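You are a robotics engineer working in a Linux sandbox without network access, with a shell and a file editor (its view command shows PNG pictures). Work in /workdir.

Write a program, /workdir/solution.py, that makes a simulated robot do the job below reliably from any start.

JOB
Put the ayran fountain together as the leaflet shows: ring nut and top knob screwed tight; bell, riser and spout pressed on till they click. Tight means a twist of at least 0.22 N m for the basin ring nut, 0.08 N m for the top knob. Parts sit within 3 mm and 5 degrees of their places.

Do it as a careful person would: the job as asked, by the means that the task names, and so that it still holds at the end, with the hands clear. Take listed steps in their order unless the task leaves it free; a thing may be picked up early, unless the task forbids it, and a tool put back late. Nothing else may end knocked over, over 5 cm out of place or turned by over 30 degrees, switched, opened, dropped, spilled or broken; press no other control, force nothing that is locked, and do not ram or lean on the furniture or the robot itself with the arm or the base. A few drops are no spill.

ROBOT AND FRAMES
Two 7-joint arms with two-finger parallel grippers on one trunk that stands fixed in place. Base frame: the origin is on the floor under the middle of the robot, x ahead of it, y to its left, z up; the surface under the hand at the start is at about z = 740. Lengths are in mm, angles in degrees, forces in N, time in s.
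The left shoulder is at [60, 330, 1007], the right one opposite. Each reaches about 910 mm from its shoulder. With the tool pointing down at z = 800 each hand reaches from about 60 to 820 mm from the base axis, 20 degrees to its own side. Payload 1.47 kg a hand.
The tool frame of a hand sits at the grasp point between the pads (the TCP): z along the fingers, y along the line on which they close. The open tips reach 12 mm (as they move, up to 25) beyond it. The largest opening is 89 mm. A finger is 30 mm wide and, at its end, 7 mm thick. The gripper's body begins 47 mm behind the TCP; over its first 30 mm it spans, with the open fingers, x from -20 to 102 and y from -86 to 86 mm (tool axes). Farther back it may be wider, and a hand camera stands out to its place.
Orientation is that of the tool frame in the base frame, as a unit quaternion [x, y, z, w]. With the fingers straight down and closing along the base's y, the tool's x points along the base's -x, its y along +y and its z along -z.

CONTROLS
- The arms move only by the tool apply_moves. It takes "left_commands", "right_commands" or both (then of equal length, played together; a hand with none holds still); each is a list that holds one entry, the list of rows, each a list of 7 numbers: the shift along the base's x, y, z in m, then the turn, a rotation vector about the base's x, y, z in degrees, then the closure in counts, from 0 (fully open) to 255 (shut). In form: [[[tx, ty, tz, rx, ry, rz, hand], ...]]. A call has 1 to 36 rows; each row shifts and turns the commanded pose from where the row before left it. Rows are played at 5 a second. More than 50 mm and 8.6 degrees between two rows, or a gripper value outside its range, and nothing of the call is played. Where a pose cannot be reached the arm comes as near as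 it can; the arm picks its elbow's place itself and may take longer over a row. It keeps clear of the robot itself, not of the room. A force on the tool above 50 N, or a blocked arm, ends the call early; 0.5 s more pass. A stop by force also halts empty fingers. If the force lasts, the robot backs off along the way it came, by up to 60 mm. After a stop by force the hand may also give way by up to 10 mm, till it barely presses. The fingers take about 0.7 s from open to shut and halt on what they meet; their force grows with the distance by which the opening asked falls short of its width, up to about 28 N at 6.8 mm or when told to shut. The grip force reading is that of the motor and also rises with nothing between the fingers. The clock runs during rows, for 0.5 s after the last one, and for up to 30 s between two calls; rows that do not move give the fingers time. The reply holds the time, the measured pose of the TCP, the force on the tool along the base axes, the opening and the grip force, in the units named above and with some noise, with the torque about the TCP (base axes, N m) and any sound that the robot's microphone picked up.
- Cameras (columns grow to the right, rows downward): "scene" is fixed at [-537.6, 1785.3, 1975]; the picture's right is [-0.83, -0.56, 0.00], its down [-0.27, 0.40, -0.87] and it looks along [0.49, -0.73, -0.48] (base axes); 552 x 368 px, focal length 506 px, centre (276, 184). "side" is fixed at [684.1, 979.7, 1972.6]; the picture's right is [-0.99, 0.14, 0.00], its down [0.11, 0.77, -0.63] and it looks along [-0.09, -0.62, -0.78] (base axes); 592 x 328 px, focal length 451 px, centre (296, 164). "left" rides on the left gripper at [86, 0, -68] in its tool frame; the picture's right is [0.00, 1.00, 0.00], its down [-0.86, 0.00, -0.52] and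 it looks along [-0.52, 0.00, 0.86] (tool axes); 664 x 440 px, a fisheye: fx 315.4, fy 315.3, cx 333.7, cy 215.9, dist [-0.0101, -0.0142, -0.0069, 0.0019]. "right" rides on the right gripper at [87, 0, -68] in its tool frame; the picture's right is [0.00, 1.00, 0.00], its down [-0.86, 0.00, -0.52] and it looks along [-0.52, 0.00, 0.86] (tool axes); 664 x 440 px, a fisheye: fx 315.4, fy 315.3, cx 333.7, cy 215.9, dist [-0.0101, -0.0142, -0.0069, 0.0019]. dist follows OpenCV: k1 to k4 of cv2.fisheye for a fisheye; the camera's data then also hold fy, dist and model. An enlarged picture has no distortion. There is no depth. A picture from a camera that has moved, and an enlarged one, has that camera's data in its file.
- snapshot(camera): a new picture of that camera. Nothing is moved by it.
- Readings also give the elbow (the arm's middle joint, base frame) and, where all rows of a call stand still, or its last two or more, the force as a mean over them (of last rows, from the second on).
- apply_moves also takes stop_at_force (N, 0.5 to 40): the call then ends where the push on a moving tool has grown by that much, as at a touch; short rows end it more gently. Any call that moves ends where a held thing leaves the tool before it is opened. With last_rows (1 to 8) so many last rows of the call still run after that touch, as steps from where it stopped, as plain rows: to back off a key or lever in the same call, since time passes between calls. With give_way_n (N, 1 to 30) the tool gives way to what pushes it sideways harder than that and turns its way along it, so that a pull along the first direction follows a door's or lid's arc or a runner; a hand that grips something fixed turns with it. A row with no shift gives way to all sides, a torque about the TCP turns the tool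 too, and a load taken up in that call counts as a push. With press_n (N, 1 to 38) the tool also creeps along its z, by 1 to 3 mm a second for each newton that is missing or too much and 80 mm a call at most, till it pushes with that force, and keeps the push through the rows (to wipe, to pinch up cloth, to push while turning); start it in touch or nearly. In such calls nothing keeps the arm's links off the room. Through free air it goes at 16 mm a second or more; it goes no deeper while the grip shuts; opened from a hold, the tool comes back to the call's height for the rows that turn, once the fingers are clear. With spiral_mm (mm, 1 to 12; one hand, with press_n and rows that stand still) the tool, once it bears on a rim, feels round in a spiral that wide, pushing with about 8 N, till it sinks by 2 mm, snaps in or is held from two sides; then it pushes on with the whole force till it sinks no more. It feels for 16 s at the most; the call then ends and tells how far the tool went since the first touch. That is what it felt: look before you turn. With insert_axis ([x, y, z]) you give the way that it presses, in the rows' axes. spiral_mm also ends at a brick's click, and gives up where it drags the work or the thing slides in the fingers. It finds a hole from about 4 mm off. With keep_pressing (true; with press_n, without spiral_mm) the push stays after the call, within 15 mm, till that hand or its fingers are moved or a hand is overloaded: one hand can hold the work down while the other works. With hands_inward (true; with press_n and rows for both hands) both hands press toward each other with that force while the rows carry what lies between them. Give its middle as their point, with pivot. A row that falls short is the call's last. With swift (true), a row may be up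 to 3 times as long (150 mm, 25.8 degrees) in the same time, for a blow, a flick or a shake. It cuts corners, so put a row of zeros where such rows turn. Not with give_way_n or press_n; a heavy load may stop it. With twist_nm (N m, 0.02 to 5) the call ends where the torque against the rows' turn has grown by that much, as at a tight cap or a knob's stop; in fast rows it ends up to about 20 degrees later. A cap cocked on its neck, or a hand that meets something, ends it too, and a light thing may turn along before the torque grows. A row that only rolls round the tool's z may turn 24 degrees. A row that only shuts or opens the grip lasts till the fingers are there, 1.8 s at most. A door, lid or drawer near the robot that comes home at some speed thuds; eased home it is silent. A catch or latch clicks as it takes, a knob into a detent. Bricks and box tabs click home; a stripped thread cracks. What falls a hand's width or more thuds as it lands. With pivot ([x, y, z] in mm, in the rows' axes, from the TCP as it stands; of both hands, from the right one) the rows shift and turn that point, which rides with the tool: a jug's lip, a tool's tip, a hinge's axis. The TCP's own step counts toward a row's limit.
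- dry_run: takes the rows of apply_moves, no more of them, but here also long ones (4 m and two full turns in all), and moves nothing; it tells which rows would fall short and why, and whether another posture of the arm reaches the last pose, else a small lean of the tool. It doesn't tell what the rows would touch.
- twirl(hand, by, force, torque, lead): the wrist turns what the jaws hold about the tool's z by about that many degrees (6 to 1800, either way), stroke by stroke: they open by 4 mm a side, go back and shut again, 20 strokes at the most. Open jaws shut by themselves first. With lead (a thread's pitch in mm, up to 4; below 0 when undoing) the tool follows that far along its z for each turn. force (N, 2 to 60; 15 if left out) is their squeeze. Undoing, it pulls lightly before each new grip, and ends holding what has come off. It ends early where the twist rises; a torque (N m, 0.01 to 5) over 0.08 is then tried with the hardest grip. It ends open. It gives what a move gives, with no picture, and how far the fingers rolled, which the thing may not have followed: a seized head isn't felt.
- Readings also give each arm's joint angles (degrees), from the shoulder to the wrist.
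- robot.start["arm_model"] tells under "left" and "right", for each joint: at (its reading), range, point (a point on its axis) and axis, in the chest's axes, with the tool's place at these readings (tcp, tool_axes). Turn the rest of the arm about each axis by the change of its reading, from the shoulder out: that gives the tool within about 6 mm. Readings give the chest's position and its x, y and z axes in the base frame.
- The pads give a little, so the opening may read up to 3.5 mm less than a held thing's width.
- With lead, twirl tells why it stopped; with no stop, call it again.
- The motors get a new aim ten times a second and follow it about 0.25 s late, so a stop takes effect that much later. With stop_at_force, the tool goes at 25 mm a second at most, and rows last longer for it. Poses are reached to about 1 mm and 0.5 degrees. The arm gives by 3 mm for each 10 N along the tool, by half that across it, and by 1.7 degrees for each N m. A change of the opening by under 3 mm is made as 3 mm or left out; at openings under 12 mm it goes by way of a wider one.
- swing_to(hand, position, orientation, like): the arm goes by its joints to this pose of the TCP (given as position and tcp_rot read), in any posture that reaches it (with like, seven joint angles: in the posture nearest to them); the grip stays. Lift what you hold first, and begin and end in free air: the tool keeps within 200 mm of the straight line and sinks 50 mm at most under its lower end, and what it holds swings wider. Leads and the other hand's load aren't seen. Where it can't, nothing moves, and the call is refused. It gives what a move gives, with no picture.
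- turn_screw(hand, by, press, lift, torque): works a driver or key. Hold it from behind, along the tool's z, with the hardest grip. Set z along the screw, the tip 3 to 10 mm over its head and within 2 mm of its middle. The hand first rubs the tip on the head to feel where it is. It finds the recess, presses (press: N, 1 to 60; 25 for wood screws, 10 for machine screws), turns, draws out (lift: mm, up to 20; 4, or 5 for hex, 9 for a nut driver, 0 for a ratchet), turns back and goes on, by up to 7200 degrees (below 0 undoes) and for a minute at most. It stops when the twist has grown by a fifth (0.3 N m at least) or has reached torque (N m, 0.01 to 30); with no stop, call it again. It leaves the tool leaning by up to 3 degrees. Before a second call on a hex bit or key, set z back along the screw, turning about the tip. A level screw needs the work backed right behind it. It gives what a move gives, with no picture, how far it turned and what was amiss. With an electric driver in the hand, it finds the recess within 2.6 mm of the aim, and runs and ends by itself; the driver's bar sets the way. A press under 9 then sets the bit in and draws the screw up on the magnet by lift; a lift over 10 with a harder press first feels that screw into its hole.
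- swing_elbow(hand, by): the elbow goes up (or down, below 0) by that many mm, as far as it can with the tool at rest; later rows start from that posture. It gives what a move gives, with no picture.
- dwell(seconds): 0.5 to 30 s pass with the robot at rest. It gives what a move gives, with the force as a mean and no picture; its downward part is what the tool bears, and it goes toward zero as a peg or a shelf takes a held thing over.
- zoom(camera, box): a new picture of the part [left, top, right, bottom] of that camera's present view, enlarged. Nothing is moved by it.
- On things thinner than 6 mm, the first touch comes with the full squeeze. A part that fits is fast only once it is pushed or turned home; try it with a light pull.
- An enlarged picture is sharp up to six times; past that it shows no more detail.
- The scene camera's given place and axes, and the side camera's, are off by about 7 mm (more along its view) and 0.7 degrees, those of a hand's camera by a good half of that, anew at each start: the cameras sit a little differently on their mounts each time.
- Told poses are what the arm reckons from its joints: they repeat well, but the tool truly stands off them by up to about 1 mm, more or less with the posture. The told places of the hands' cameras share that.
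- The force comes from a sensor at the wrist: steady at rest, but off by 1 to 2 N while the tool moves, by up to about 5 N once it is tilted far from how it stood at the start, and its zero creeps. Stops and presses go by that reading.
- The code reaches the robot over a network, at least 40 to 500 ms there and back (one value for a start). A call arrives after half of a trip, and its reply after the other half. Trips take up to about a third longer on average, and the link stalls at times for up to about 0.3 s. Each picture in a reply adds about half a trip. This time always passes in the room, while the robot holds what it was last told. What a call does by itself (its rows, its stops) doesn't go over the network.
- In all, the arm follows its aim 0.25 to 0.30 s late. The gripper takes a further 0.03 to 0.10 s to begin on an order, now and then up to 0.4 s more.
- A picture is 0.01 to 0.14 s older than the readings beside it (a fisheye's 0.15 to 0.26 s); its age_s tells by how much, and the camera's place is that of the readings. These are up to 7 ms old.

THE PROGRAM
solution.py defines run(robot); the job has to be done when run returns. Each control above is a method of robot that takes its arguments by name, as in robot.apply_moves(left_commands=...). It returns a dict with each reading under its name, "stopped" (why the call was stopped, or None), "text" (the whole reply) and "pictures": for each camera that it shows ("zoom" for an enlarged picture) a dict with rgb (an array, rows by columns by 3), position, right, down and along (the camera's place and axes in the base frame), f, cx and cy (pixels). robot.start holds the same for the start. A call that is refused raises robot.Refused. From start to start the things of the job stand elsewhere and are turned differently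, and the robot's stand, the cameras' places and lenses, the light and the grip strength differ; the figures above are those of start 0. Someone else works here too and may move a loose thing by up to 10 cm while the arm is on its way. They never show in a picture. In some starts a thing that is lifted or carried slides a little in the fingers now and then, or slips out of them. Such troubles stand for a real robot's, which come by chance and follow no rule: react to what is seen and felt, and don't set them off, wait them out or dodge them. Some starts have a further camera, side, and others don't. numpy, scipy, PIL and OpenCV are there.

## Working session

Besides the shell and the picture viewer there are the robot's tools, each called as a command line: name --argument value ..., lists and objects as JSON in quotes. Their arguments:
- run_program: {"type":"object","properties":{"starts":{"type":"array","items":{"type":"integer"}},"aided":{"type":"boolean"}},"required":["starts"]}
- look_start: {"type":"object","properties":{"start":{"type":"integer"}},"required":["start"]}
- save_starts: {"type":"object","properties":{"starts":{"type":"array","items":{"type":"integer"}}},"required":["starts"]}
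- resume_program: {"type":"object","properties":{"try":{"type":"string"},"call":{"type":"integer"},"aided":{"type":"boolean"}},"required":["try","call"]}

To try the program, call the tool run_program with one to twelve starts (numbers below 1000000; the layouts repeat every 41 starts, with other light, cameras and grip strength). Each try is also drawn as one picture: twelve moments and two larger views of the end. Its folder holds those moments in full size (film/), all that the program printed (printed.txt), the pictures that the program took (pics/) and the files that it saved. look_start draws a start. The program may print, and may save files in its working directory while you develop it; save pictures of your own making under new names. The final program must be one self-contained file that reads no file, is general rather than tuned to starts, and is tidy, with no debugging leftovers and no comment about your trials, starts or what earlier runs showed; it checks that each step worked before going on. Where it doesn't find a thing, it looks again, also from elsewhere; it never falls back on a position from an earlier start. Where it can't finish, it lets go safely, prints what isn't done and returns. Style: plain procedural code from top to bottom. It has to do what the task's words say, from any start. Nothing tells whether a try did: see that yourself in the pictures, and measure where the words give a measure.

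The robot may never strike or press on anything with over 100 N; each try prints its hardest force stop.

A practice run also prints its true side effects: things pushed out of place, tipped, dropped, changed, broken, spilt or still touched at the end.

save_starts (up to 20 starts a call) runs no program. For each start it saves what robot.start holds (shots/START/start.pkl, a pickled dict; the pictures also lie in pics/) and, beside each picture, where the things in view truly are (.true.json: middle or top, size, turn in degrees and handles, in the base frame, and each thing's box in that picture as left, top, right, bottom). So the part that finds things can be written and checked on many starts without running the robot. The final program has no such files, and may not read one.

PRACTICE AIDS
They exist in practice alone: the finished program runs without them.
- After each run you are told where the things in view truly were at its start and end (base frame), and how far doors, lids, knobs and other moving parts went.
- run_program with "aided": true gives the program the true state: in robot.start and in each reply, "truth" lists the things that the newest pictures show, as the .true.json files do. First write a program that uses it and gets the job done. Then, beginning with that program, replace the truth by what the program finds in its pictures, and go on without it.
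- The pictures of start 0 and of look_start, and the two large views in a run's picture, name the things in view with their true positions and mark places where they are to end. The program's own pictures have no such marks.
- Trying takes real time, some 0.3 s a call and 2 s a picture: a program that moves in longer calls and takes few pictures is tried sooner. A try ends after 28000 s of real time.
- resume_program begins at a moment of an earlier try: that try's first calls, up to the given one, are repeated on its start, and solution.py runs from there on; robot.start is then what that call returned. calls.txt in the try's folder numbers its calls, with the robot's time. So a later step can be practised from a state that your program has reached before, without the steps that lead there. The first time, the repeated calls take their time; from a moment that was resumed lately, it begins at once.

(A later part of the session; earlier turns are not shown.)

```bash
cd /workdir; cat src/40_vision.py src/50_camera.py
```

```text
# ----------------------------------------------------------- outline fitting
def solid_of(profile):
    """The half section as a bitmap of 8 cells a millimetre, a little shrunk."""
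    corners = np.round(np.array(profile, float) * 8).astype(np.int32)
    radius, top = corners.max(0) + 3
    bitmap = cv2.fillPoly(np.zeros((top + 1, radius), np.uint8), [corners + (0, 1)], 1)
    return cv2.erode(bitmap, np.ones((3, 3), np.uint8))[1:]


def model_of(name):
    if name not in job.models:
        profile = THINGS[name]["profile"]
        job.models[name] = dict(THINGS[name], rods=rods_of(name), solid=solid_of(profile) if profile else None,
                                pivot=Z * height(name) / 2)
    return job.models[name]


def behind_solid(solid, points, eye):
    """Which points a body of revolution hides from the eye, all in the body's frame."""
    top, radius = np.array(solid.shape) / 8
    bound, rays = np.hypot(top / 2, radius), unit(eye - points)
    nearest = dot(Z * top / 2 - points, rays)
    result = np.linalg.norm(points + rays * nearest - Z * top / 2, axis=1) < bound
    along = np.maximum(nearest[result] - bound, 0) + np.cumsum(np.linspace(0.35, max(0.35, bound / 35), 140))
    samples = points[result, None] + rays[result, None] * along[..., None]
    row = np.round(samples[..., 2] * 8).astype(int)
    column = np.round(np.hypot(samples[..., 0], samples[..., 1]) * 8).astype(int)
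    result[result] = solid[np.clip(row, -1, solid.shape[0] - 1), np.minimum(column, solid.shape[1] - 1)].any(1)
    return result


def behind_box(low, high, points, eye):
    """Which points a box hides from the eye, all in the box's frame."""
    span = eye - points + 1e-9
    ends = np.stack([(low - points) / span, (high - points) / span])
    enter, leave = ends.min(0).max(1), ends.max(0).min(1)
    return (enter < leave) & (leave > 0) & (enter < 1)


def hidden(view, points):
    """Which points (base frame) the hands and what else stands in the view hide."""
    result = np.zeros(len(points), bool)
    for tool, boxes in view["hands"]:
        local, eye = carry(inverse(tool), points), carry(inverse(tool), view["eye"])
        for low, high in boxes:
            result |= behind_box(low, high, local, eye)
    for name, frame in view["screens"]:
        back = inverse(frame)
        result |= behind_solid(model_of(name)["solid"], carry(back, points), carry(back, view["eye"]))
    return result


def outline(view, model, frame):
    """Points on the model's visible edges, and the edges' directions there (base frame)."""
    eye = carry(inverse(frame), view["eye"])
    points, tangents = [], []

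    def add_line(a, b):
        count = int(np.clip(np.linalg.norm(b - a) / 1.5, 4, 24))
        points.append(a + np.linspace(0.1, 0.9, count)[:, None] * (b - a))
        tangents.append(np.tile(unit(b - a), (count, 1)))

    corners = np.array(model["profile"], float).reshape(-1, 2)
    sides = unit(np.roll(corners, -1, 0) - corners)
    for (r, z), (r1, z1), before, after in zip(corners, np.roll(corners, -1, 0), np.roll(sides, 1, 0), sides):
        if r == 0:
            continue
        count, depth = model.get("lobes", (0, 0)) if r > 0.9 * corners[:, 0].max() and z < 16 else (0, 0)
        a = np.linspace(0, 2 * np.pi, int(np.clip(3 * r + 4 * count, 12, max(70, 2 * r))), endpoint=False)[:, None]
        out, along = np.cos(a) * X + np.sin(a) * Y, np.cos(a) * Y - np.sin(a) * X
        ring = (r + depth * (1 + np.cos(count * a))) * out + z * Z
        facing = [dot(eye - ring, rise * out - spread * Z)[:, 0] > 0 for spread, rise in (before, after)]
        shows = (count > 0 or angle(before, after) > 42) | (facing[0] != facing[1])
        points.append(ring[shows])
        tangents.append(unit(r * along - depth * count * np.sin(count * a) * out)[shows])
        if r1 > 0 and z1 - z > 2:
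            grazing = (r + (r1 - r) / (z1 - z) * (eye[2] - z)) / np.hypot(eye[0], eye[1])
            for side in (-1, 1) if abs(grazing) < 1 else ():
                b = np.arctan2(eye[1], eye[0]) + side * np.arccos(grazing)
                out = np.array([np.cos(b), np.sin(b), 0])
                crest = 1.7 * depth * (r == r1)
                add_line((r + crest) * out + z * Z, (r1 + crest) * out + z1 * Z)
    for a, b, radius in model["rods"]:
        for side in (-1, 1) if radius else (0,):
            aside = side * radius * unit(np.cross(b - a, eye - a))
            add_line(a + aside, b + aside)
    points, tangents = np.vstack(points), np.vstack(tangents)
    if model["solid"] is not None:
        seen = ~behind_solid(model["solid"], points, eye)
        points, tangents = points[seen], tangents[seen]
    points, tangents = carry(frame, points * model.get("squash", 1)), tangents @ frame[:3, :3].T
    seen = ~hidden(view, points)
    return points[seen], tangents[seen]


def project(view, points):
    local = (points - view["eye"]) @ view["axes"]
    return view["centre"] + view["f"] * local[..., :2] / np.maximum(local[..., 2:], 1e-3)


def normals(view, points, tangents):
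    along = unit(project(view, points + 0.1 * tangents) - project(view, points) + 1e-9)
    return np.c_[-along[:, 1], along[:, 0]]


def in_picture(view, pixels):
    return ((pixels > 4) & (pixels < np.array(view["rgb"].shape[1::-1]) - 5)).all(-1)


def edge_field(view, blur):
    """Per pixel, how clearly an edge runs there (0 to 1) times the phasor of twice its direction."""
    blur = round(max(1.0, blur), 1)
    if blur not in view["fields"]:
        image = cv2.GaussianBlur(view["rgb"].astype(np.float32), (0, 0), blur)
        gx, gy = (cv2.Sobel(image, cv2.CV_32F, *order, scale=blur / 8) for order in ((1, 0), (0, 1)))
        field = (gx * gx - gy * gy).sum(2) + 2j * (gx * gy).sum(2)
        field /= np.abs(field) + 4 + 3 * np.median(np.abs(field))
        field[[0, -1]] = field[:, [0, -1]] = 0
        view["fields"][blur] = field.astype(np.complex64)
    return view["fields"][blur]


def match(view, points, tangents, shifts, blur):
    """For each shift of the outline, how well the picture's edges run along it (up to 1)."""
    field = edge_field(view, blur)
    normal = normals(view, points, tangents)
    phasor = ((normal[:, 0] - 1j * normal[:, 1]) ** 2).astype(np.complex64)
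    local = ((points - view["eye"]) @ view["axes"]).astype(np.float32)
    local = local + (shifts @ view["axes"]).astype(np.float32)[:, None]
    scale = view["f"] / np.maximum(local[..., 2], 1)
    column, row = (np.clip(local[..., k] * scale + view["centre"][k] + 0.5, 0, field.shape[1 - k] - 1).astype(int)
                   for k in (0, 1))
    return (field[row, column] @ phasor).real / len(points)


def grid(first, second, reach, cell):
    """Shifts along two directions, out to the reach."""
    ticks = np.arange(-round(reach / cell), round(reach / cell) + 1) * cell
    a, b = (v.ravel() for v in np.meshgrid(ticks, ticks))
    return (np.outer(a, first) + np.outer(b, second))[np.hypot(a, b) <= reach + cell / 2]


def scale_at(view, point):
    """Pixels a millimetre."""
    return view["f"] / max((point - view["eye"]) @ view["axes"][:, 2], 1)


def search(view, model, guesses, shifts, cell):
    """Each guess at its best shift, as (score, pose), the best first."""
    blur = 0.6 * cell * scale_at(view, carry(guesses[0], model["pivot"]))
    results = []
    for guess in guesses:
        points, tangents = outline(view, model, guess)
        if len(points) > 20:
            some = slice(None, None, len(points) // 130 + 1)
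            scores = match(view, points[some], tangents[some], shifts, blur)
            results.append((scores.max(), shifted(guess, shifts[scores.argmax()])))
    return sorted(results, key=lambda result: -result[0])


def nearest_edges(view, pixels, normal, reach):
    """How far along each normal the most telling edge lies, in pixels, and how strong it is."""
    steps = np.arange(-reach - 1, reach + 1.01, 0.5)
    line = (pixels[:, None] + normal[:, None] * steps[:, None]).astype(np.float32)
    colours = cv2.remap(view["smooth"], line[..., 0], line[..., 1], cv2.INTER_LINEAR,
                        borderMode=cv2.BORDER_REPLICATE)
    slope, steps = np.linalg.norm(colours[:, 4:] - colours[:, :-4], axis=2) / 2, steps[3:-3]
    before, here, after = slope[:, :-2], slope[:, 1:-1], slope[:, 2:]
    peaks = here * (here >= before) * (here >= after)
    k = np.arange(len(pixels)), (peaks / (peaks + 10) * np.exp(-0.5 * (steps / (0.6 * reach)) ** 2)).argmax(1)
    fine = 0.5 * (before[k] - after[k]) / np.minimum(before[k] - 2 * here[k] + after[k], -1e-6)
    return steps[k[1]] + 0.5 * np.clip(fine, -0.5, 0.5), peaks[k]


def refine(view, model, frame, axes, spread, slack):
    """Pull the model onto the picture's edges; returns (score, pose).

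    spread is how far the pose may well be off along (mm) and about (degrees) the three
    axes, and slack how far from the model (mm) an edge is looked for at first.
    """
    spread = np.r_[spread[:3], np.radians(spread[3:])] + 1e-6
    scale = scale_at(view, carry(frame, model["pivot"]))
    moved = np.zeros(6)
    for reach in np.geomspace(max(3.0, slack * scale), 3.0, 7):
        points, tangents = outline(view, model, frame)
        seen = in_picture(view, project(view, points))
        if seen.sum() < 20:
            return 0.0, frame
        points, tangents, pivot = points[seen], tangents[seen], carry(frame, model["pivot"])
        pixels, normal = project(view, points), normals(view, points, tangents)
        offset, strength = nearest_edges(view, pixels, normal, reach)
        weight = 0.5 * strength / (strength + 5) / (1 + (offset / (0.4 * reach)) ** 2) ** 2
        motions = [*axes.T, *(np.cross(axis, points - pivot) for axis in axes.T)]
        slopes = np.hstack([dot(project(view, points + 1e-3 * m) - pixels, normal) * 1e3 for m in motions])
        step = np.linalg.solve(slopes.T @ (slopes * weight[:, None]) + np.diag(spread ** -2),
                               slopes.T @ (weight * offset) - moved / spread ** 2)
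        moved += step
        frame = pose(pivot + axes @ step[:3]) @ turn(axes @ step[3:], np.degrees(1)) @ pose(-pivot) @ frame
    points, tangents = outline(view, model, frame)
    seen = in_picture(view, project(view, points))
    if seen.sum() < 20:
        return 0.0, frame
    score = match(view, points[seen], tangents[seen], np.zeros((1, 3)), 0.15 * scale)[0]
    return score * min(1.0, 2 * seen.mean()), frame


def locate(view, model, guesses, axes, reach, spread, cell=1.0):
    """Search round the guesses in the plane of the first two axes, then refine; returns (score, pose)."""
    first, second = axes.T[:2]
    spins = [turn(Z, degrees) for degrees in model.get("spins", [0])]
    fits = []
    for _, rough in search(view, model, guesses, grid(first, second, reach, cell), cell)[:3]:
        nearby = grid(first, second, 4 * cell, cell / 2)
        for _, fine in search(view, model, [rough @ spin for spin in spins], nearby, cell / 2)[:1]:
            score, fit = refine(view, model, fine, axes, spread, cell)
            fits.append((score, aimed(fit[:3, 3], fit[:3, 2], rough[:3, 0]) if "lobes" in model else fit))
    return best_of(fits)


def best_of(fits):
    return max(fits, key=lambda fit: fit[0], default=(0.0, None))
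# ---------------------------------------------------------- the hand cameras
def told_camera(picture):
    axes = np.c_[picture["right"], picture["down"], picture["along"]]
    return pose(picture["position"], Rotation.from_matrix(axes).as_matrix())


def picture_of(hand, points, margin, screens=()):
    """An enlarged picture that covers the points (base frame) and a margin round them, ready for fitting."""
    lens = job.lens[hand]
    local = carry(inverse(tool(hand) @ job.camera[hand]), points)
    off_axis = np.hypot(local[:, :1], local[:, 1:2]) + 1e-9
    pixels = (lens["cx"], lens["cy"]) + lens["f"] * np.arctan2(off_axis, local[:, 2:]) * local[:, :2] / off_axis
    size = lens["rgb"].shape[1::-1]
    border = lens["f"] * margin / np.linalg.norm(local, axis=1, keepdims=True)
    low = np.clip((pixels - border).min(0), 0, np.subtract(size, 40))
    high = np.clip((pixels + border).max(0), low + 40, size)
    picture = call("zoom", camera=hand, box=[int(v) for v in (*low, *high)])["pictures"]["zoom"]
    camera = tool(hand) @ job.camera[hand]
    rgb = np.ascontiguousarray(picture["rgb"], np.uint8)
    hands = [(tool(h), hand_boxes(width(h))[:-1 if h == hand else None]) for h in (BUILDER, HELPER)]
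    return dict(rgb=rgb, smooth=cv2.GaussianBlur(rgb.astype(np.float32), (0, 0), 1.2), fields={},
                eye=camera[:3, 3], axes=camera[:3, :3], f=picture["f"], hands=hands,
                centre=np.array([picture["cx"], picture["cy"]]) - 0.5, screens=list(screens))


def calibrate(hand):
    """Measure how the camera sits on the hand, from the outline of the open fingers."""
    edges = [(np.multiply(a, (1, side, 1)), np.multiply(b, (1, side, 1)), 0)
             for a, b in FINGER_EDGES for side in (-1, 1)]
    fingers = dict(profile=[], rods=edges, solid=None, pivot=np.zeros(3))
    job.camera[hand] = job.told_mount[hand]
    view = picture_of(hand, carry(tool(hand), [(20, y, z) for y, z in ((-75, -30), (75, -30), (0, 15), (0, -55))]), 0)
    view["hands"] = []
    guesses = [shifted(tool(hand), depth * view["axes"][:, 2]) for depth in np.arange(-20, 20.1, 1.25)]
    score, seen = locate(view, fingers, guesses, view["axes"], 9, (3, 3, 3, 0.7, 0.7, 0.7), 0.7)
    job.camera[hand] = inverse(seen) @ tool(hand) @ job.told_mount[hand]
    return score


def begin(robot):
    job.robot, job.reading = robot, robot.start
    job.models, job.lens, job.told_mount, job.camera, job.shoulder = {}, {}, {}, {}, {}
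    job.clouds, job.at, job.held, job.built = {}, {}, {}, ["base"]
    job.closure, job.zone, job.blocked, job.sprung = {BUILDER: 0, HELPER: 0}, None, [], False
    for hand in (BUILDER, HELPER):
        job.shoulder[hand] = np.add(robot.start["chest position"], robot.start["arm_model"][hand]["point"][0])
        job.lens[hand] = robot.start["pictures"][hand]
        job.camera[hand] = job.told_mount[hand] = inverse(tool(hand)) @ told_camera(job.lens[hand])
```

```bash
cd /workdir; cat src/60_plan.py src/70_handle.py
```

```text
# ------------------------------------------------------------------ planning
def cloud(name):
    """Points all over a thing's surface, in its own frame."""
    if name in job.clouds:
        return job.clouds[name]
    if name == "leaflet":
        sheet = [y * Y + w * UP_THE_SHEET for y in np.linspace(-210, 210, 43) for w in np.linspace(0, 300, 31)]
        prop = [(x, y, z) for y in (-210, 210) for x in range(10, 191, 10) for z in range(0, min(265, 2 * x), 10)]
        points = [sheet, prop]
    else:
        corners = np.array(THINGS[name]["profile"], float)
        gap = np.clip(corners[:, 0].max() / 12, 3, 7)
        points = []
        for a, b in zip(corners, np.roll(corners, -1, 0)):
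            for r, z in np.linspace(a, b, int(np.linalg.norm(b - a) / gap) + 1, endpoint=False):
                around = np.linspace(0, 2 * np.pi, 4 * int(1.5 * r / gap + 1), endpoint=False)
                points.append(np.c_[r * np.cos(around), r * np.sin(around), z + 0 * around])
        for a, b, radius in rods_of(name):
            for centre in np.linspace(a, b, int(np.linalg.norm(b - a) / gap) + 2):
                points.append(centre + radius * np.vstack([np.eye(3), -np.eye(3)]) if radius else [centre])
    job.clouds[name] = np.vstack(points)
    return job.clouds[name]


def size(name):
    """The radius of the ball that holds the thing."""
    return np.linalg.norm(cloud(name) - Z * height(name) / 2, axis=1).max()


def surroundings(things, without=()):
    return np.vstack([(0, 0, 0)] + [carry(frame, cloud(name)) for name, frame in things.items() if name not in without])


def seat(name, base):
    return shifted(base, Z * THINGS[name]["seat"])


def is_on(name):
    """Whether the thing was last seen on the fountain's axis."""
    return name in job.at and np.linalg.norm((job.at[name] - job.at["base"])[:2, 3]) < 8


def gap_to_boxes(frame, boxes, points):
    """The least distance, up to 30 mm, from the points to boxes that are given in the frame."""
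    local = carry(inverse(frame), points)
    local = local[((local > boxes[:, 0].min(0) - 30) & (local < boxes[:, 1].max(0) + 30)).all(1)][:, None]
    outside = np.maximum(np.maximum(boxes[:, 0] - local, local - boxes[:, 1]), 0)
    return np.sqrt((outside ** 2).sum(2).min(initial=900))


def lowest(frame, boxes):
    return frame[2, 3] + (boxes * frame[2, :3]).min(1).sum(1).min()


def room(hand, frame, opening, points, sweep=0.0):
    """The gap between the points and the arm, which comes to this pose along the tool's z."""
    boxes = hand_boxes(opening)
    boxes[:, 0, 2] -= sweep
    wrist, _, forearm, _ = posture(hand, frame[:3, 3], frame[:3, 2])
    arm = min(np.linalg.norm(points - wrist + back * forearm, axis=1).min() for back in (0, 90)) - 70
    return min(gap_to_boxes(frame, boxes, points), arm)


def backed(frame, distance):
    return frame @ pose(-distance * Z)


def pinches(name, frame, leaning):
    """Tool poses that take the thing, each with the length of its axis that the pads then cover."""
    thickness, low, high = THINGS[name]["grip"]
    end = tip(thickness)
    if name == "basin":
        rim = aimed((87, 0, 25), (-0.38, 0, -0.925), Y)
        return [(backed(frame @ turn(Z, yaw) @ rim @ turn(Z, flip), end), 20)
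                for yaw in range(0, 360, 10) for flip in (0, 180)]
    pitches = (0, -10, 10, -20, 20, -30, 30, -40, 40) if leaning else (0,)
    if lies(frame):
        yaws, floor = heading(frame[:3, 2]) + np.array([0, 180]), TABLE + 2.5
        rolls, slides = ((0, -10, 10, -18, 18, -26, 26), range(-24, 25, 4)) if leaning else ((0,), (0,))
        low, high = (low, high) if leaning else (THINGS[name]["share"] - 30, THINGS[name]["share"])
    else:
        yaws = heading(frame[:3, 1]) + np.arange(0, 360, 180 if name == "spout" else 15)
        floor = frame[2, 3] + low + 2.2
        rolls, slides = (0,), (0, -5, 5, -10, 10) if leaning else (0,)
    stretch = carry(frame, np.outer(np.linspace(low, high, 24), Z))
    fingers = hand_boxes(thickness + 10)
    fingers[:, 1, 2] += end - tip(thickness + 10)
    results = []
    for yaw, roll, pitch in product(yaws, rolls, pitches):
        tilted = pose(stretch.mean(0)) @ turn(Z, yaw) @ turn(X, roll) @ turn(Y, 180 + pitch)
        for slide in slides:
            grip = tilted @ pose(slide * X)
            grip = backed(grip, (lowest(grip, fingers[[0, 1, 4, 5]]) - floor) / grip[2, 2])
            local = carry(inverse(grip), stretch)
            covered = (high - low) * np.mean((np.abs(local[:, 0]) < 14) & (local[:, 2] < end - 0.8))
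            if covered >= 4.5:
                results.append((grip, covered - 0.1 * abs(slide)))
    return results


def best_grip(hand, name, frame, others, leaning, near=None):
    """The easiest way for the hand to take the thing from among the other points, as (cost, pose, opening)."""
    options = pinches(name, frame, leaning)
    grips = np.array([grip for grip, _ in options]).reshape(-1, 4, 4)
    strains = np.maximum(strain(hand, grips), strain(hand, shifted(grips, 60 * Z)))
    costs = (angle(grips[:, :3, 2], -Z) + 25 * strains ** 2 + 0.03 * np.abs(roll_of(hand, grips))
             - 3 * np.minimum([covered for _, covered in options], 10))
    if near is not None:
        costs += 0.3 * angle(grips[:, :3, 0], near[:3, 0])
    thickness = THINGS[name]["grip"][0]
    own = carry(frame, cloud(name))
    others = others[np.linalg.norm(others - frame[:3, 3], axis=1) < 600]
    best = (np.inf, None, None)
    for k in np.argsort(costs):
        if costs[k] >= best[0]:
            break
        if strains[k] >= 1 or name != "basin" and gap_to_boxes(grips[k], hand_boxes(thickness + 4), own) < 0.8:
            continue
        for spare, cost in ((20, 0), (14, 1), (9, 6)):
            boxes = hand_boxes(thickness + spare)
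            gap = min(room(hand, grips[k], thickness + spare, others, 70),
                      room(hand, shifted(grips[k], 50 * Z), thickness, others))
            if gap >= 3 and lowest(grips[k], boxes) > TABLE + 1 and gap_to_boxes(grips[k], boxes, own) > 0.8:
                cost += costs[k] + 3 * max(0, 12 - gap)
                best = min(best, (cost, grips[k], thickness + spare), key=lambda option: option[0])
    return best


def taker(frame):
    return HELPER if lies(frame) else BUILDER


def at_turn_of(name):
    """All that will be in the way when it is this part's turn, or till then."""
    things = {**job.at, **{earlier: seat(earlier, job.site) for earlier in ["base"] + ORDER[:ORDER.index(name)]}}
    track = [carry(frame, cloud("base")) for frame in np.linspace(job.at["base"], job.site, 4)]
    return np.vstack([surroundings(things, [name]), *track[:3 * (apart(job.at["base"], job.site) > 10)]])


def is_handy(name, frame):
    """Whether a part that rests like this can be taken for mounting when its turn comes."""
    others = at_turn_of(name)
    free = cKDTree(others).query(carry(frame, cloud(name)))[0].min() > 3
    return free and best_grip(taker(frame), name, frame, others, False)[1] is not None


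def free_spot(hand):
    """Where the hand should set down its load."""
    name, rest, opening = job.held[hand].name, job.held[hand].rest, job.held[hand].opening
    points = np.vstack([surroundings(job.at), at_turn_of(name), *job.blocked])
    spots = np.array(list(product(*(np.arange(low, high, 20) for low, high in job.zone.T))))
    centre = middle(name, rest) * (1, 1, 0)
    margin = cKDTree(points[:, :2]).query(spots)[0] - np.linalg.norm((carry(rest, cloud(name)) - centre)[:, :2], axis=1).max()
    spots, margin = spots[margin > 12], margin[margin > 12]
    frames = np.array([pose((*spot, 0)) @ turn(Z, yaw) @ pose(-centre) @ rest
                       for spot in spots for yaw in range(0, 360, 30)])
    grips = frames @ inverse(job.held[hand].hold)
    strains = np.maximum(strain(hand, grips), strain(hand, shifted(grips, 50 * Z)))
    for next_hand in (taker(rest), hand):
        distance = np.linalg.norm(spots - job.shoulder[next_hand][:2], axis=1)
        costs = 40 * strains ** 2 + 0.03 * np.abs(roll_of(hand, grips)) + np.repeat(
            0.06 * np.linalg.norm(spots - centre[:2], axis=1) + 0.6 * np.maximum(0, 60 - margin)
            + 0.4 * np.maximum(0, np.abs(distance - 480) - 130), 12)
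        for k in np.argsort(costs + 1e3 * (strains >= 0.9))[:150]:
            if strains[k] < 0.9 and room(hand, grips[k], opening, points, 70) > 8 and (
                    is_handy(name, frames[k]) if next_hand == taker(rest)
                    else best_grip(hand, name, frames[k], points, False)[1] is not None):
                return frames[k]
    return rest


def choose_site():
    """Where to build: on the spot if the builder reaches it, or else where the base is most easily slid."""
    base = job.at["base"]
    stretch = base[:2, 3] - job.shoulder[BUILDER][:2]
    if np.linalg.norm(stretch) < 650 or "basin" in job.built:
        return base
    shifts = grid(X, Y, 300, 15)
    shifts = shifts[np.abs(np.linalg.norm(stretch + shifts[:, :2], axis=1) - 520) < 100]
    tracks = base[:2, 3] + shifts[:, None, :2] * np.linspace(0.1, 1, 10)[:, None]
    costs = 0.1 * np.linalg.norm(shifts, axis=1)
    for name in set(job.at) - set(job.built):
        gaps = cKDTree(carry(job.at[name], cloud(name))[:, :2]).query(tracks)[0]
        costs += (gaps.min(1) < 92) * {"stand": 1000, "leaflet": 1000, "basin": 40}.get(name, 8)
        costs += (gaps[:, -1] < 115) * 8
    return shifted(base, shifts[costs.argmin()])


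def raised(hand, frame, level):
    """The pose lifted to the level, and drawn toward the shoulder as far as the arm needs."""
    frame = shifted(frame, Z * max(0, level - frame[2, 3]))
    while posture(hand, frame[:3, 3], frame[:3, 2])[1] > 638:
        frame = shifted(frame, 5 * unit((job.shoulder[hand] - frame[:3, 3]) * (1, 1, 0)))
    return frame


def route(hand, goal):
    """Poses that bring the hand and its load to the goal, well over all that lies about."""
    points = surroundings(job.at)
    tree, start, opening = cKDTree(points), tool(hand), width(hand)
    load = carry(job.held[hand].hold, cloud(job.held[hand].name)) if hand in job.held else np.zeros((1, 3))
    load = load[::len(load) // 400 + 1]
    far = np.linalg.norm(goal[:2, 3] - start[:2, 3]) > 40
    best = (-np.inf, None)
    for level in TABLE + np.array([0, 120, 160, 200, 250, 300, 360]):
        frames, roll = [start], present_roll(hand)
        for stop in (raised(hand, start, level), raised(hand, goal, level), goal):
            if not np.allclose(stop, frames[-1], atol=0.01):
                frames += glide(hand, frames[-1], stop, roll)
                roll = roll_of(hand, stop)
        gaps = [min(room(hand, frame, opening, points),
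                    tree.query(carry(frame, load), distance_upper_bound=30)[0].min()) for frame in frames]
        across = [frame for frame in frames
                  if min(np.linalg.norm(frame[:2, 3] - end[:2, 3]) for end in (start, goal)) > 15]
        over = min([min(lowest(frame, hand_boxes(opening)), carry(frame, load)[:, 2].min()) for frame in across],
                   default=np.inf) - TABLE
        worth = min(20, min(gaps) + 20 - min(20, gaps[0], gaps[-1])) - max(0, 72 - over) * far
        if worth > best[0] + 1:
            best = (worth, frames[1:], min(gaps))
        if worth > 19:
            break
    if best[2] < 1 < min(gaps[0], gaps[-1]):
        raise Trouble("no clear way for the %s arm" % hand)
    return best[1]


# ------------------------------------------------------------------ handling
def other(hand):
    return HELPER if hand == BUILDER else BUILDER


def load_pose(hand):
    return tool(hand) @ job.held[hand].hold


def grips_something(hand):
    """Whether something keeps the fingers from the opening that was asked of them."""
    return width(hand) > OPEN - 0.349 * job.closure[hand] + 1.2 and job.reading[hand + "_finger_force"] > 1.5


def check_load(hand):
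    if hand in job.held and not grips_something(hand):
        raise Trouble("the %s slipped out of the fingers" % job.held.pop(hand).name)


def follow_route(hand, goal):
    reply = play(hand, rows_through(hand, route(hand, goal)), 2)
    check_load(hand)
    if reply["stopped"] or apart(tool(hand), goal) > 8:
        raise Trouble("the %s arm did not get there (%s)" % (hand, reply["stopped"]))


def travel(hand, goal):
    """Go to the goal; an arm that has wound up on its ways to and fro is first unwound in free air."""
    if abs(job.reading[hand + "_joint angles"][2]) > 45:
        follow_route(hand, raised(hand, tool(hand), 1070))
        swing(hand, tool(hand), elbow_up_joints(hand))
    follow_route(hand, goal)


def park(hand):
    goal = rolled(hand, np.array([300, 390 * SIDE[hand], 1080.0]), -Z, 0)
    if apart(tool(hand), goal) > 20:
        travel(hand, goal)


def all_but(name):
    return [(thing, frame) for thing, frame in job.at.items() if thing not in (name, "leaflet")]


def turned_guesses(name, frame, turns):
    """The pose turned about the vertical through the thing's middle, where that makes a difference."""
    centre = pose(middle(name, frame))
    turns = turns if lies(frame) or "rods" in THINGS[name] else [0]
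    return [centre @ turn(Z, degrees) @ inverse(centre) @ frame for degrees in turns]


def look_closely(hand, name):
    """Measure a thing that should be about where it was last seen."""
    frame = job.at[name]
    view = picture_of(hand, carry(frame, cloud(name)), 14, all_but(name))
    guesses = turned_guesses(name, frame, range(-15, 16, 5))
    score, found = locate(view, model_of(name), guesses, np.eye(3), 14, (3, 3, 0.7, 0, 0, 6))
    if score < FAIR:
        raise Trouble("the %s is not where it was" % name)
    job.at[name] = shifted(found, Z * (frame[2, 3] - found[2, 3]))


def look_in_hand(hand):
    """Measure how the part sits between the pads; tells whether it could be seen there."""
    name, hold = job.held[hand].name, job.held[hand].hold
    model, pads = model_of(name), tool(hand) @ pose(Z * (tip(width(hand)) - 8))
    if name == "gasket":
        hold = aimed(hold[:3, 3], hold[:3, 2], X)
        model = dict(model, squash=(1, width(hand) / THINGS[name]["grip"][0], 1))
    frame, axes = tool(hand) @ hold, tool(hand)[:3, :3]
    if name == "basin":
        model = dict(model, pivot=carry(inverse(frame), pads[:3, 3]))
    view = picture_of(hand, carry(frame, cloud(name)[np.hypot(*cloud(name).T[:2]) < 75]), 10)
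    guesses = [pads @ turn(Y, degrees) @ inverse(pads) @ frame for degrees in (0, -2, 2, -5, 5, -10, 10, -17, 17)]
    kept = locate(view, model, [frame], view["axes"], 0, (0.7, 0.7, 0.5, 2, 2, 2), 0.35)
    slid = locate(view, model, guesses, axes[:, [0, 2, 1]], 8, (3, 1.5, 0.5, 1.5, 3, 4), 0.7)
    score, found = slid if slid[0] > kept[0] + 0.06 else kept
    if score >= FAIR:
        job.held[hand].hold = inverse(tool(hand)) @ found
    return score >= FAIR


def squeeze(hand, name):
    """Shut the fingers on the part, gently on the rubber gasket, and tell whether they hold it properly."""
    thickness = THINGS[name]["grip"][0]
    set_opening(hand, thickness - 3.6 if name == "gasket" else 0)
    play(hand, [], 3)
    return grips_something(hand) and -4.5 < width(hand) - thickness < 2.5


def take_up(hand, name, frame, rest, opening):
    """Note that the hand holds the part, which can be set down as in the pose rest; the pads have centred it."""
    hold = inverse(tool(hand)) @ frame
    hold = hold if name == "basin" else shifted(hold, -Y * middle(name, hold)[1])
    job.held[hand] = SimpleNamespace(name=name, hold=hold, rest=rest, opening=opening)


def pick(hand, name, leaning):
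    park(other(hand))
    grip = None
    for _ in range(4):
        _, wanted, opening = best_grip(hand, name, job.at[name], surroundings(job.at, [name]), leaning, grip)
        if wanted is None:
            raise Trouble("no room to take the %s" % name)
        set_opening(hand, opening)
        if grip is not None and apart(wanted, grip) < 6 > angle(wanted[:3, 0], grip[:3, 0]):
            break
        grip = wanted
        travel(hand, raised(hand, backed(grip, 60), 0))
        look_closely(hand, name)
    depth = 45 if name == "basin" else 28
    line(hand, backed(wanted, depth), rest=2)
    settle(hand, backed(wanted, depth), 0.9)
    reply = line(hand, wanted, step=5, stop_at_force=6)
    reached = not reply["stopped"] or apart(tool(hand), wanted) < 2.5
    if not (reached and squeeze(hand, name)):
        set_opening(hand, opening)
        line(hand, backed(wanted, 60))
        raise Trouble("the fingers missed the %s" % name)
    frame = job.at.pop(name)
    take_up(hand, name, frame, shifted(frame, Z * (TABLE - carry(frame, cloud(name))[:, 2].min())), opening)


def lift(hand, rise):
    line(hand, shifted(tool(hand), Z * rise), step=10)
    check_load(hand)


def let_go(hand, frame):
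    """Leave the part at this pose and draw the hand back."""
    load = job.held.pop(hand)
    job.at[load.name] = frame
    set_opening(hand, load.opening)
    line(hand, backed(tool(hand), 65), step=12, rest=2)


def set_down(hand):
    """Put the hand's load on a free spot of the table."""
    load, spot = job.held[hand], free_spot(hand)
    travel(hand, shifted(spot, 40 * Z) @ inverse(load.hold))
    seen = look_in_hand(hand)
    goal = spot @ inverse(load.hold)
    line(hand, shifted(goal, 30 * Z), step=10, rest=0)
    line(hand, shifted(goal, -2 * Z), step=3, stop_at_force=7 if load.name == "basin" else 3)
    if seen and tool(hand)[2, 3] > goal[2, 3] + 6:
        job.blocked.append(spot[:3, 3])
        lift(hand, 50)
        raise Trouble("something lies where the %s was to go" % load.name)
    let_go(hand, spot)


def easier_hand(name):
    frame, others = job.at[name], surroundings(job.at, [name])
    return min((BUILDER, HELPER),
               key=lambda hand: best_grip(hand, name, frame, others, True)[0] + 20 * (hand != taker(frame)))


def relocate(name):
    """Bring a part that is too far off or hemmed in to where it can be taken for mounting."""
    hand = easier_hand(name)
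    pick(hand, name, True)
    lift(hand, 45)
    set_down(hand)


def slide_base():
    """Draw the base to the site by its post."""
    hand = easier_hand("base")
    pick(hand, "base", True)
    shift = (job.site - load_pose(hand))[:3, 3] * (1, 1, 0)
    line(hand, shifted(tool(hand), shift), step=6, rest=3)
    let_go(hand, pose((*load_pose(hand)[:2, 3], TABLE), job.site[:3, :3]))
    look_closely(hand, "base")
    if apart(job.at["base"], job.site) > 20:
        raise Trouble("the base did not slide all the way")
    job.site = job.at["base"]


def reach_to(name):
    """The height on a part down to which the builder's tips go when they take it from the helper."""
    return max(THINGS[name]["grip"][1], THINGS[name]["share"]) + 2.2


def end_on(name, frame):
    """The builder's pose for taking the part from its top, the camera facing ahead."""
    across = frame[:3, 1] * np.sign(frame[0, 1]) if name == "spout" else X
    return aimed(carry(frame, Z * (reach_to(name) + tip(THINGS[name]["grip"][0]))), -frame[:3, 2], across)


def meeting_pose(name):
    """Where the helper holds the part out: low down, clear of everything and not over the basin."""
    hold, points = job.held[HELPER].hold, surroundings(job.at)
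    options = []
    for spot in product((340, 400, 460, 520), range(-180, 181, 60), (850, 900, 960, 1020)):
        giving = aimed(spot, (0, 1, -1), np.sign(hold[0, 2]) * (Y + Z))
        taking = end_on(name, giving @ hold)
        limits = max(strain(hand, backed(frame, back))
                     for hand, frame in ((HELPER, giving), (BUILDER, taking)) for back in (0, 80))
        gap = min(room(HELPER, giving, 50, points, 70), room(BUILDER, taking, 50, points, 90))
        over_basin = np.linalg.norm(spot[:2] - job.at["base"][:2, 3]) < 150
        options.append((-100 * limits ** 2 - 10 * max(0, 25 - gap) - 0.2 * spot[2] - 40 * over_basin, giving))
    return best_of(options)[1]


def hand_over(name):
    """Pass the part from the helper, which holds it from the side, to the builder."""
    opening = THINGS[name]["grip"][0] + 16
    travel(HELPER, meeting_pose(name))
    if not look_in_hand(HELPER):
        raise Trouble("the %s does not sit in the fingers as it should" % name)
    frame = load_pose(HELPER)
    set_opening(BUILDER, opening)
    travel(BUILDER, backed(end_on(name, frame), height(name) - reach_to(name) + 35))
    check_load(HELPER)
    view = picture_of(BUILDER, carry(frame, cloud(name)), 10)
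    score, frame = locate(view, model_of(name), [frame], view["axes"], 7, (2, 2, 1, 1.5, 1.5, 1.5), 0.7)
    if score < FAIR:
        raise Trouble("the %s is not where the helper should hold it" % name)
    goal = end_on(name, frame)
    line(BUILDER, backed(goal, height(name) - reach_to(name) + 8), rest=2)
    line(BUILDER, backed(goal, 6), step=5, rest=2, stop_at_force=5)
    settle(BUILDER, backed(goal, 6), 0.7)
    line(BUILDER, goal, step=3, rest=2, stop_at_force=4)
    if apart(tool(BUILDER), goal) > 3 or not squeeze(BUILDER, name):
        set_opening(BUILDER, opening)
        line(BUILDER, backed(goal, 90))
        raise Trouble("the builder missed the %s" % name)
    del job.held[HELPER]
    take_up(BUILDER, name, frame, pose((*frame[:2, 3], TABLE)), opening)
    set_opening(HELPER, THINGS[name]["grip"][0] + 11)
    line(HELPER, backed(tool(HELPER), 70), step=12)
    check_load(BUILDER)
    park(HELPER)


def make_handy(name):
    for _ in range(2):
        if not (is_on(name) or is_handy(name, job.at[name])):
            relocate(name)


def fetch(name):
    """Get the part into the builder's fingers, along the tool's axis."""
    make_handy(name)
    if lies(job.at[name]):
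        pick(HELPER, name, False)
        lift(HELPER, 45)
        hand_over(name)
        if name != "knob":
            return
        # Two hands leave each other too little of the knob, so it is stood up and taken anew.
        set_down(BUILDER)
    rise = THINGS[name]["entry"] + 25 if is_on(name) else 45
    pick(BUILDER, name, False)
    lift(BUILDER, rise)
```

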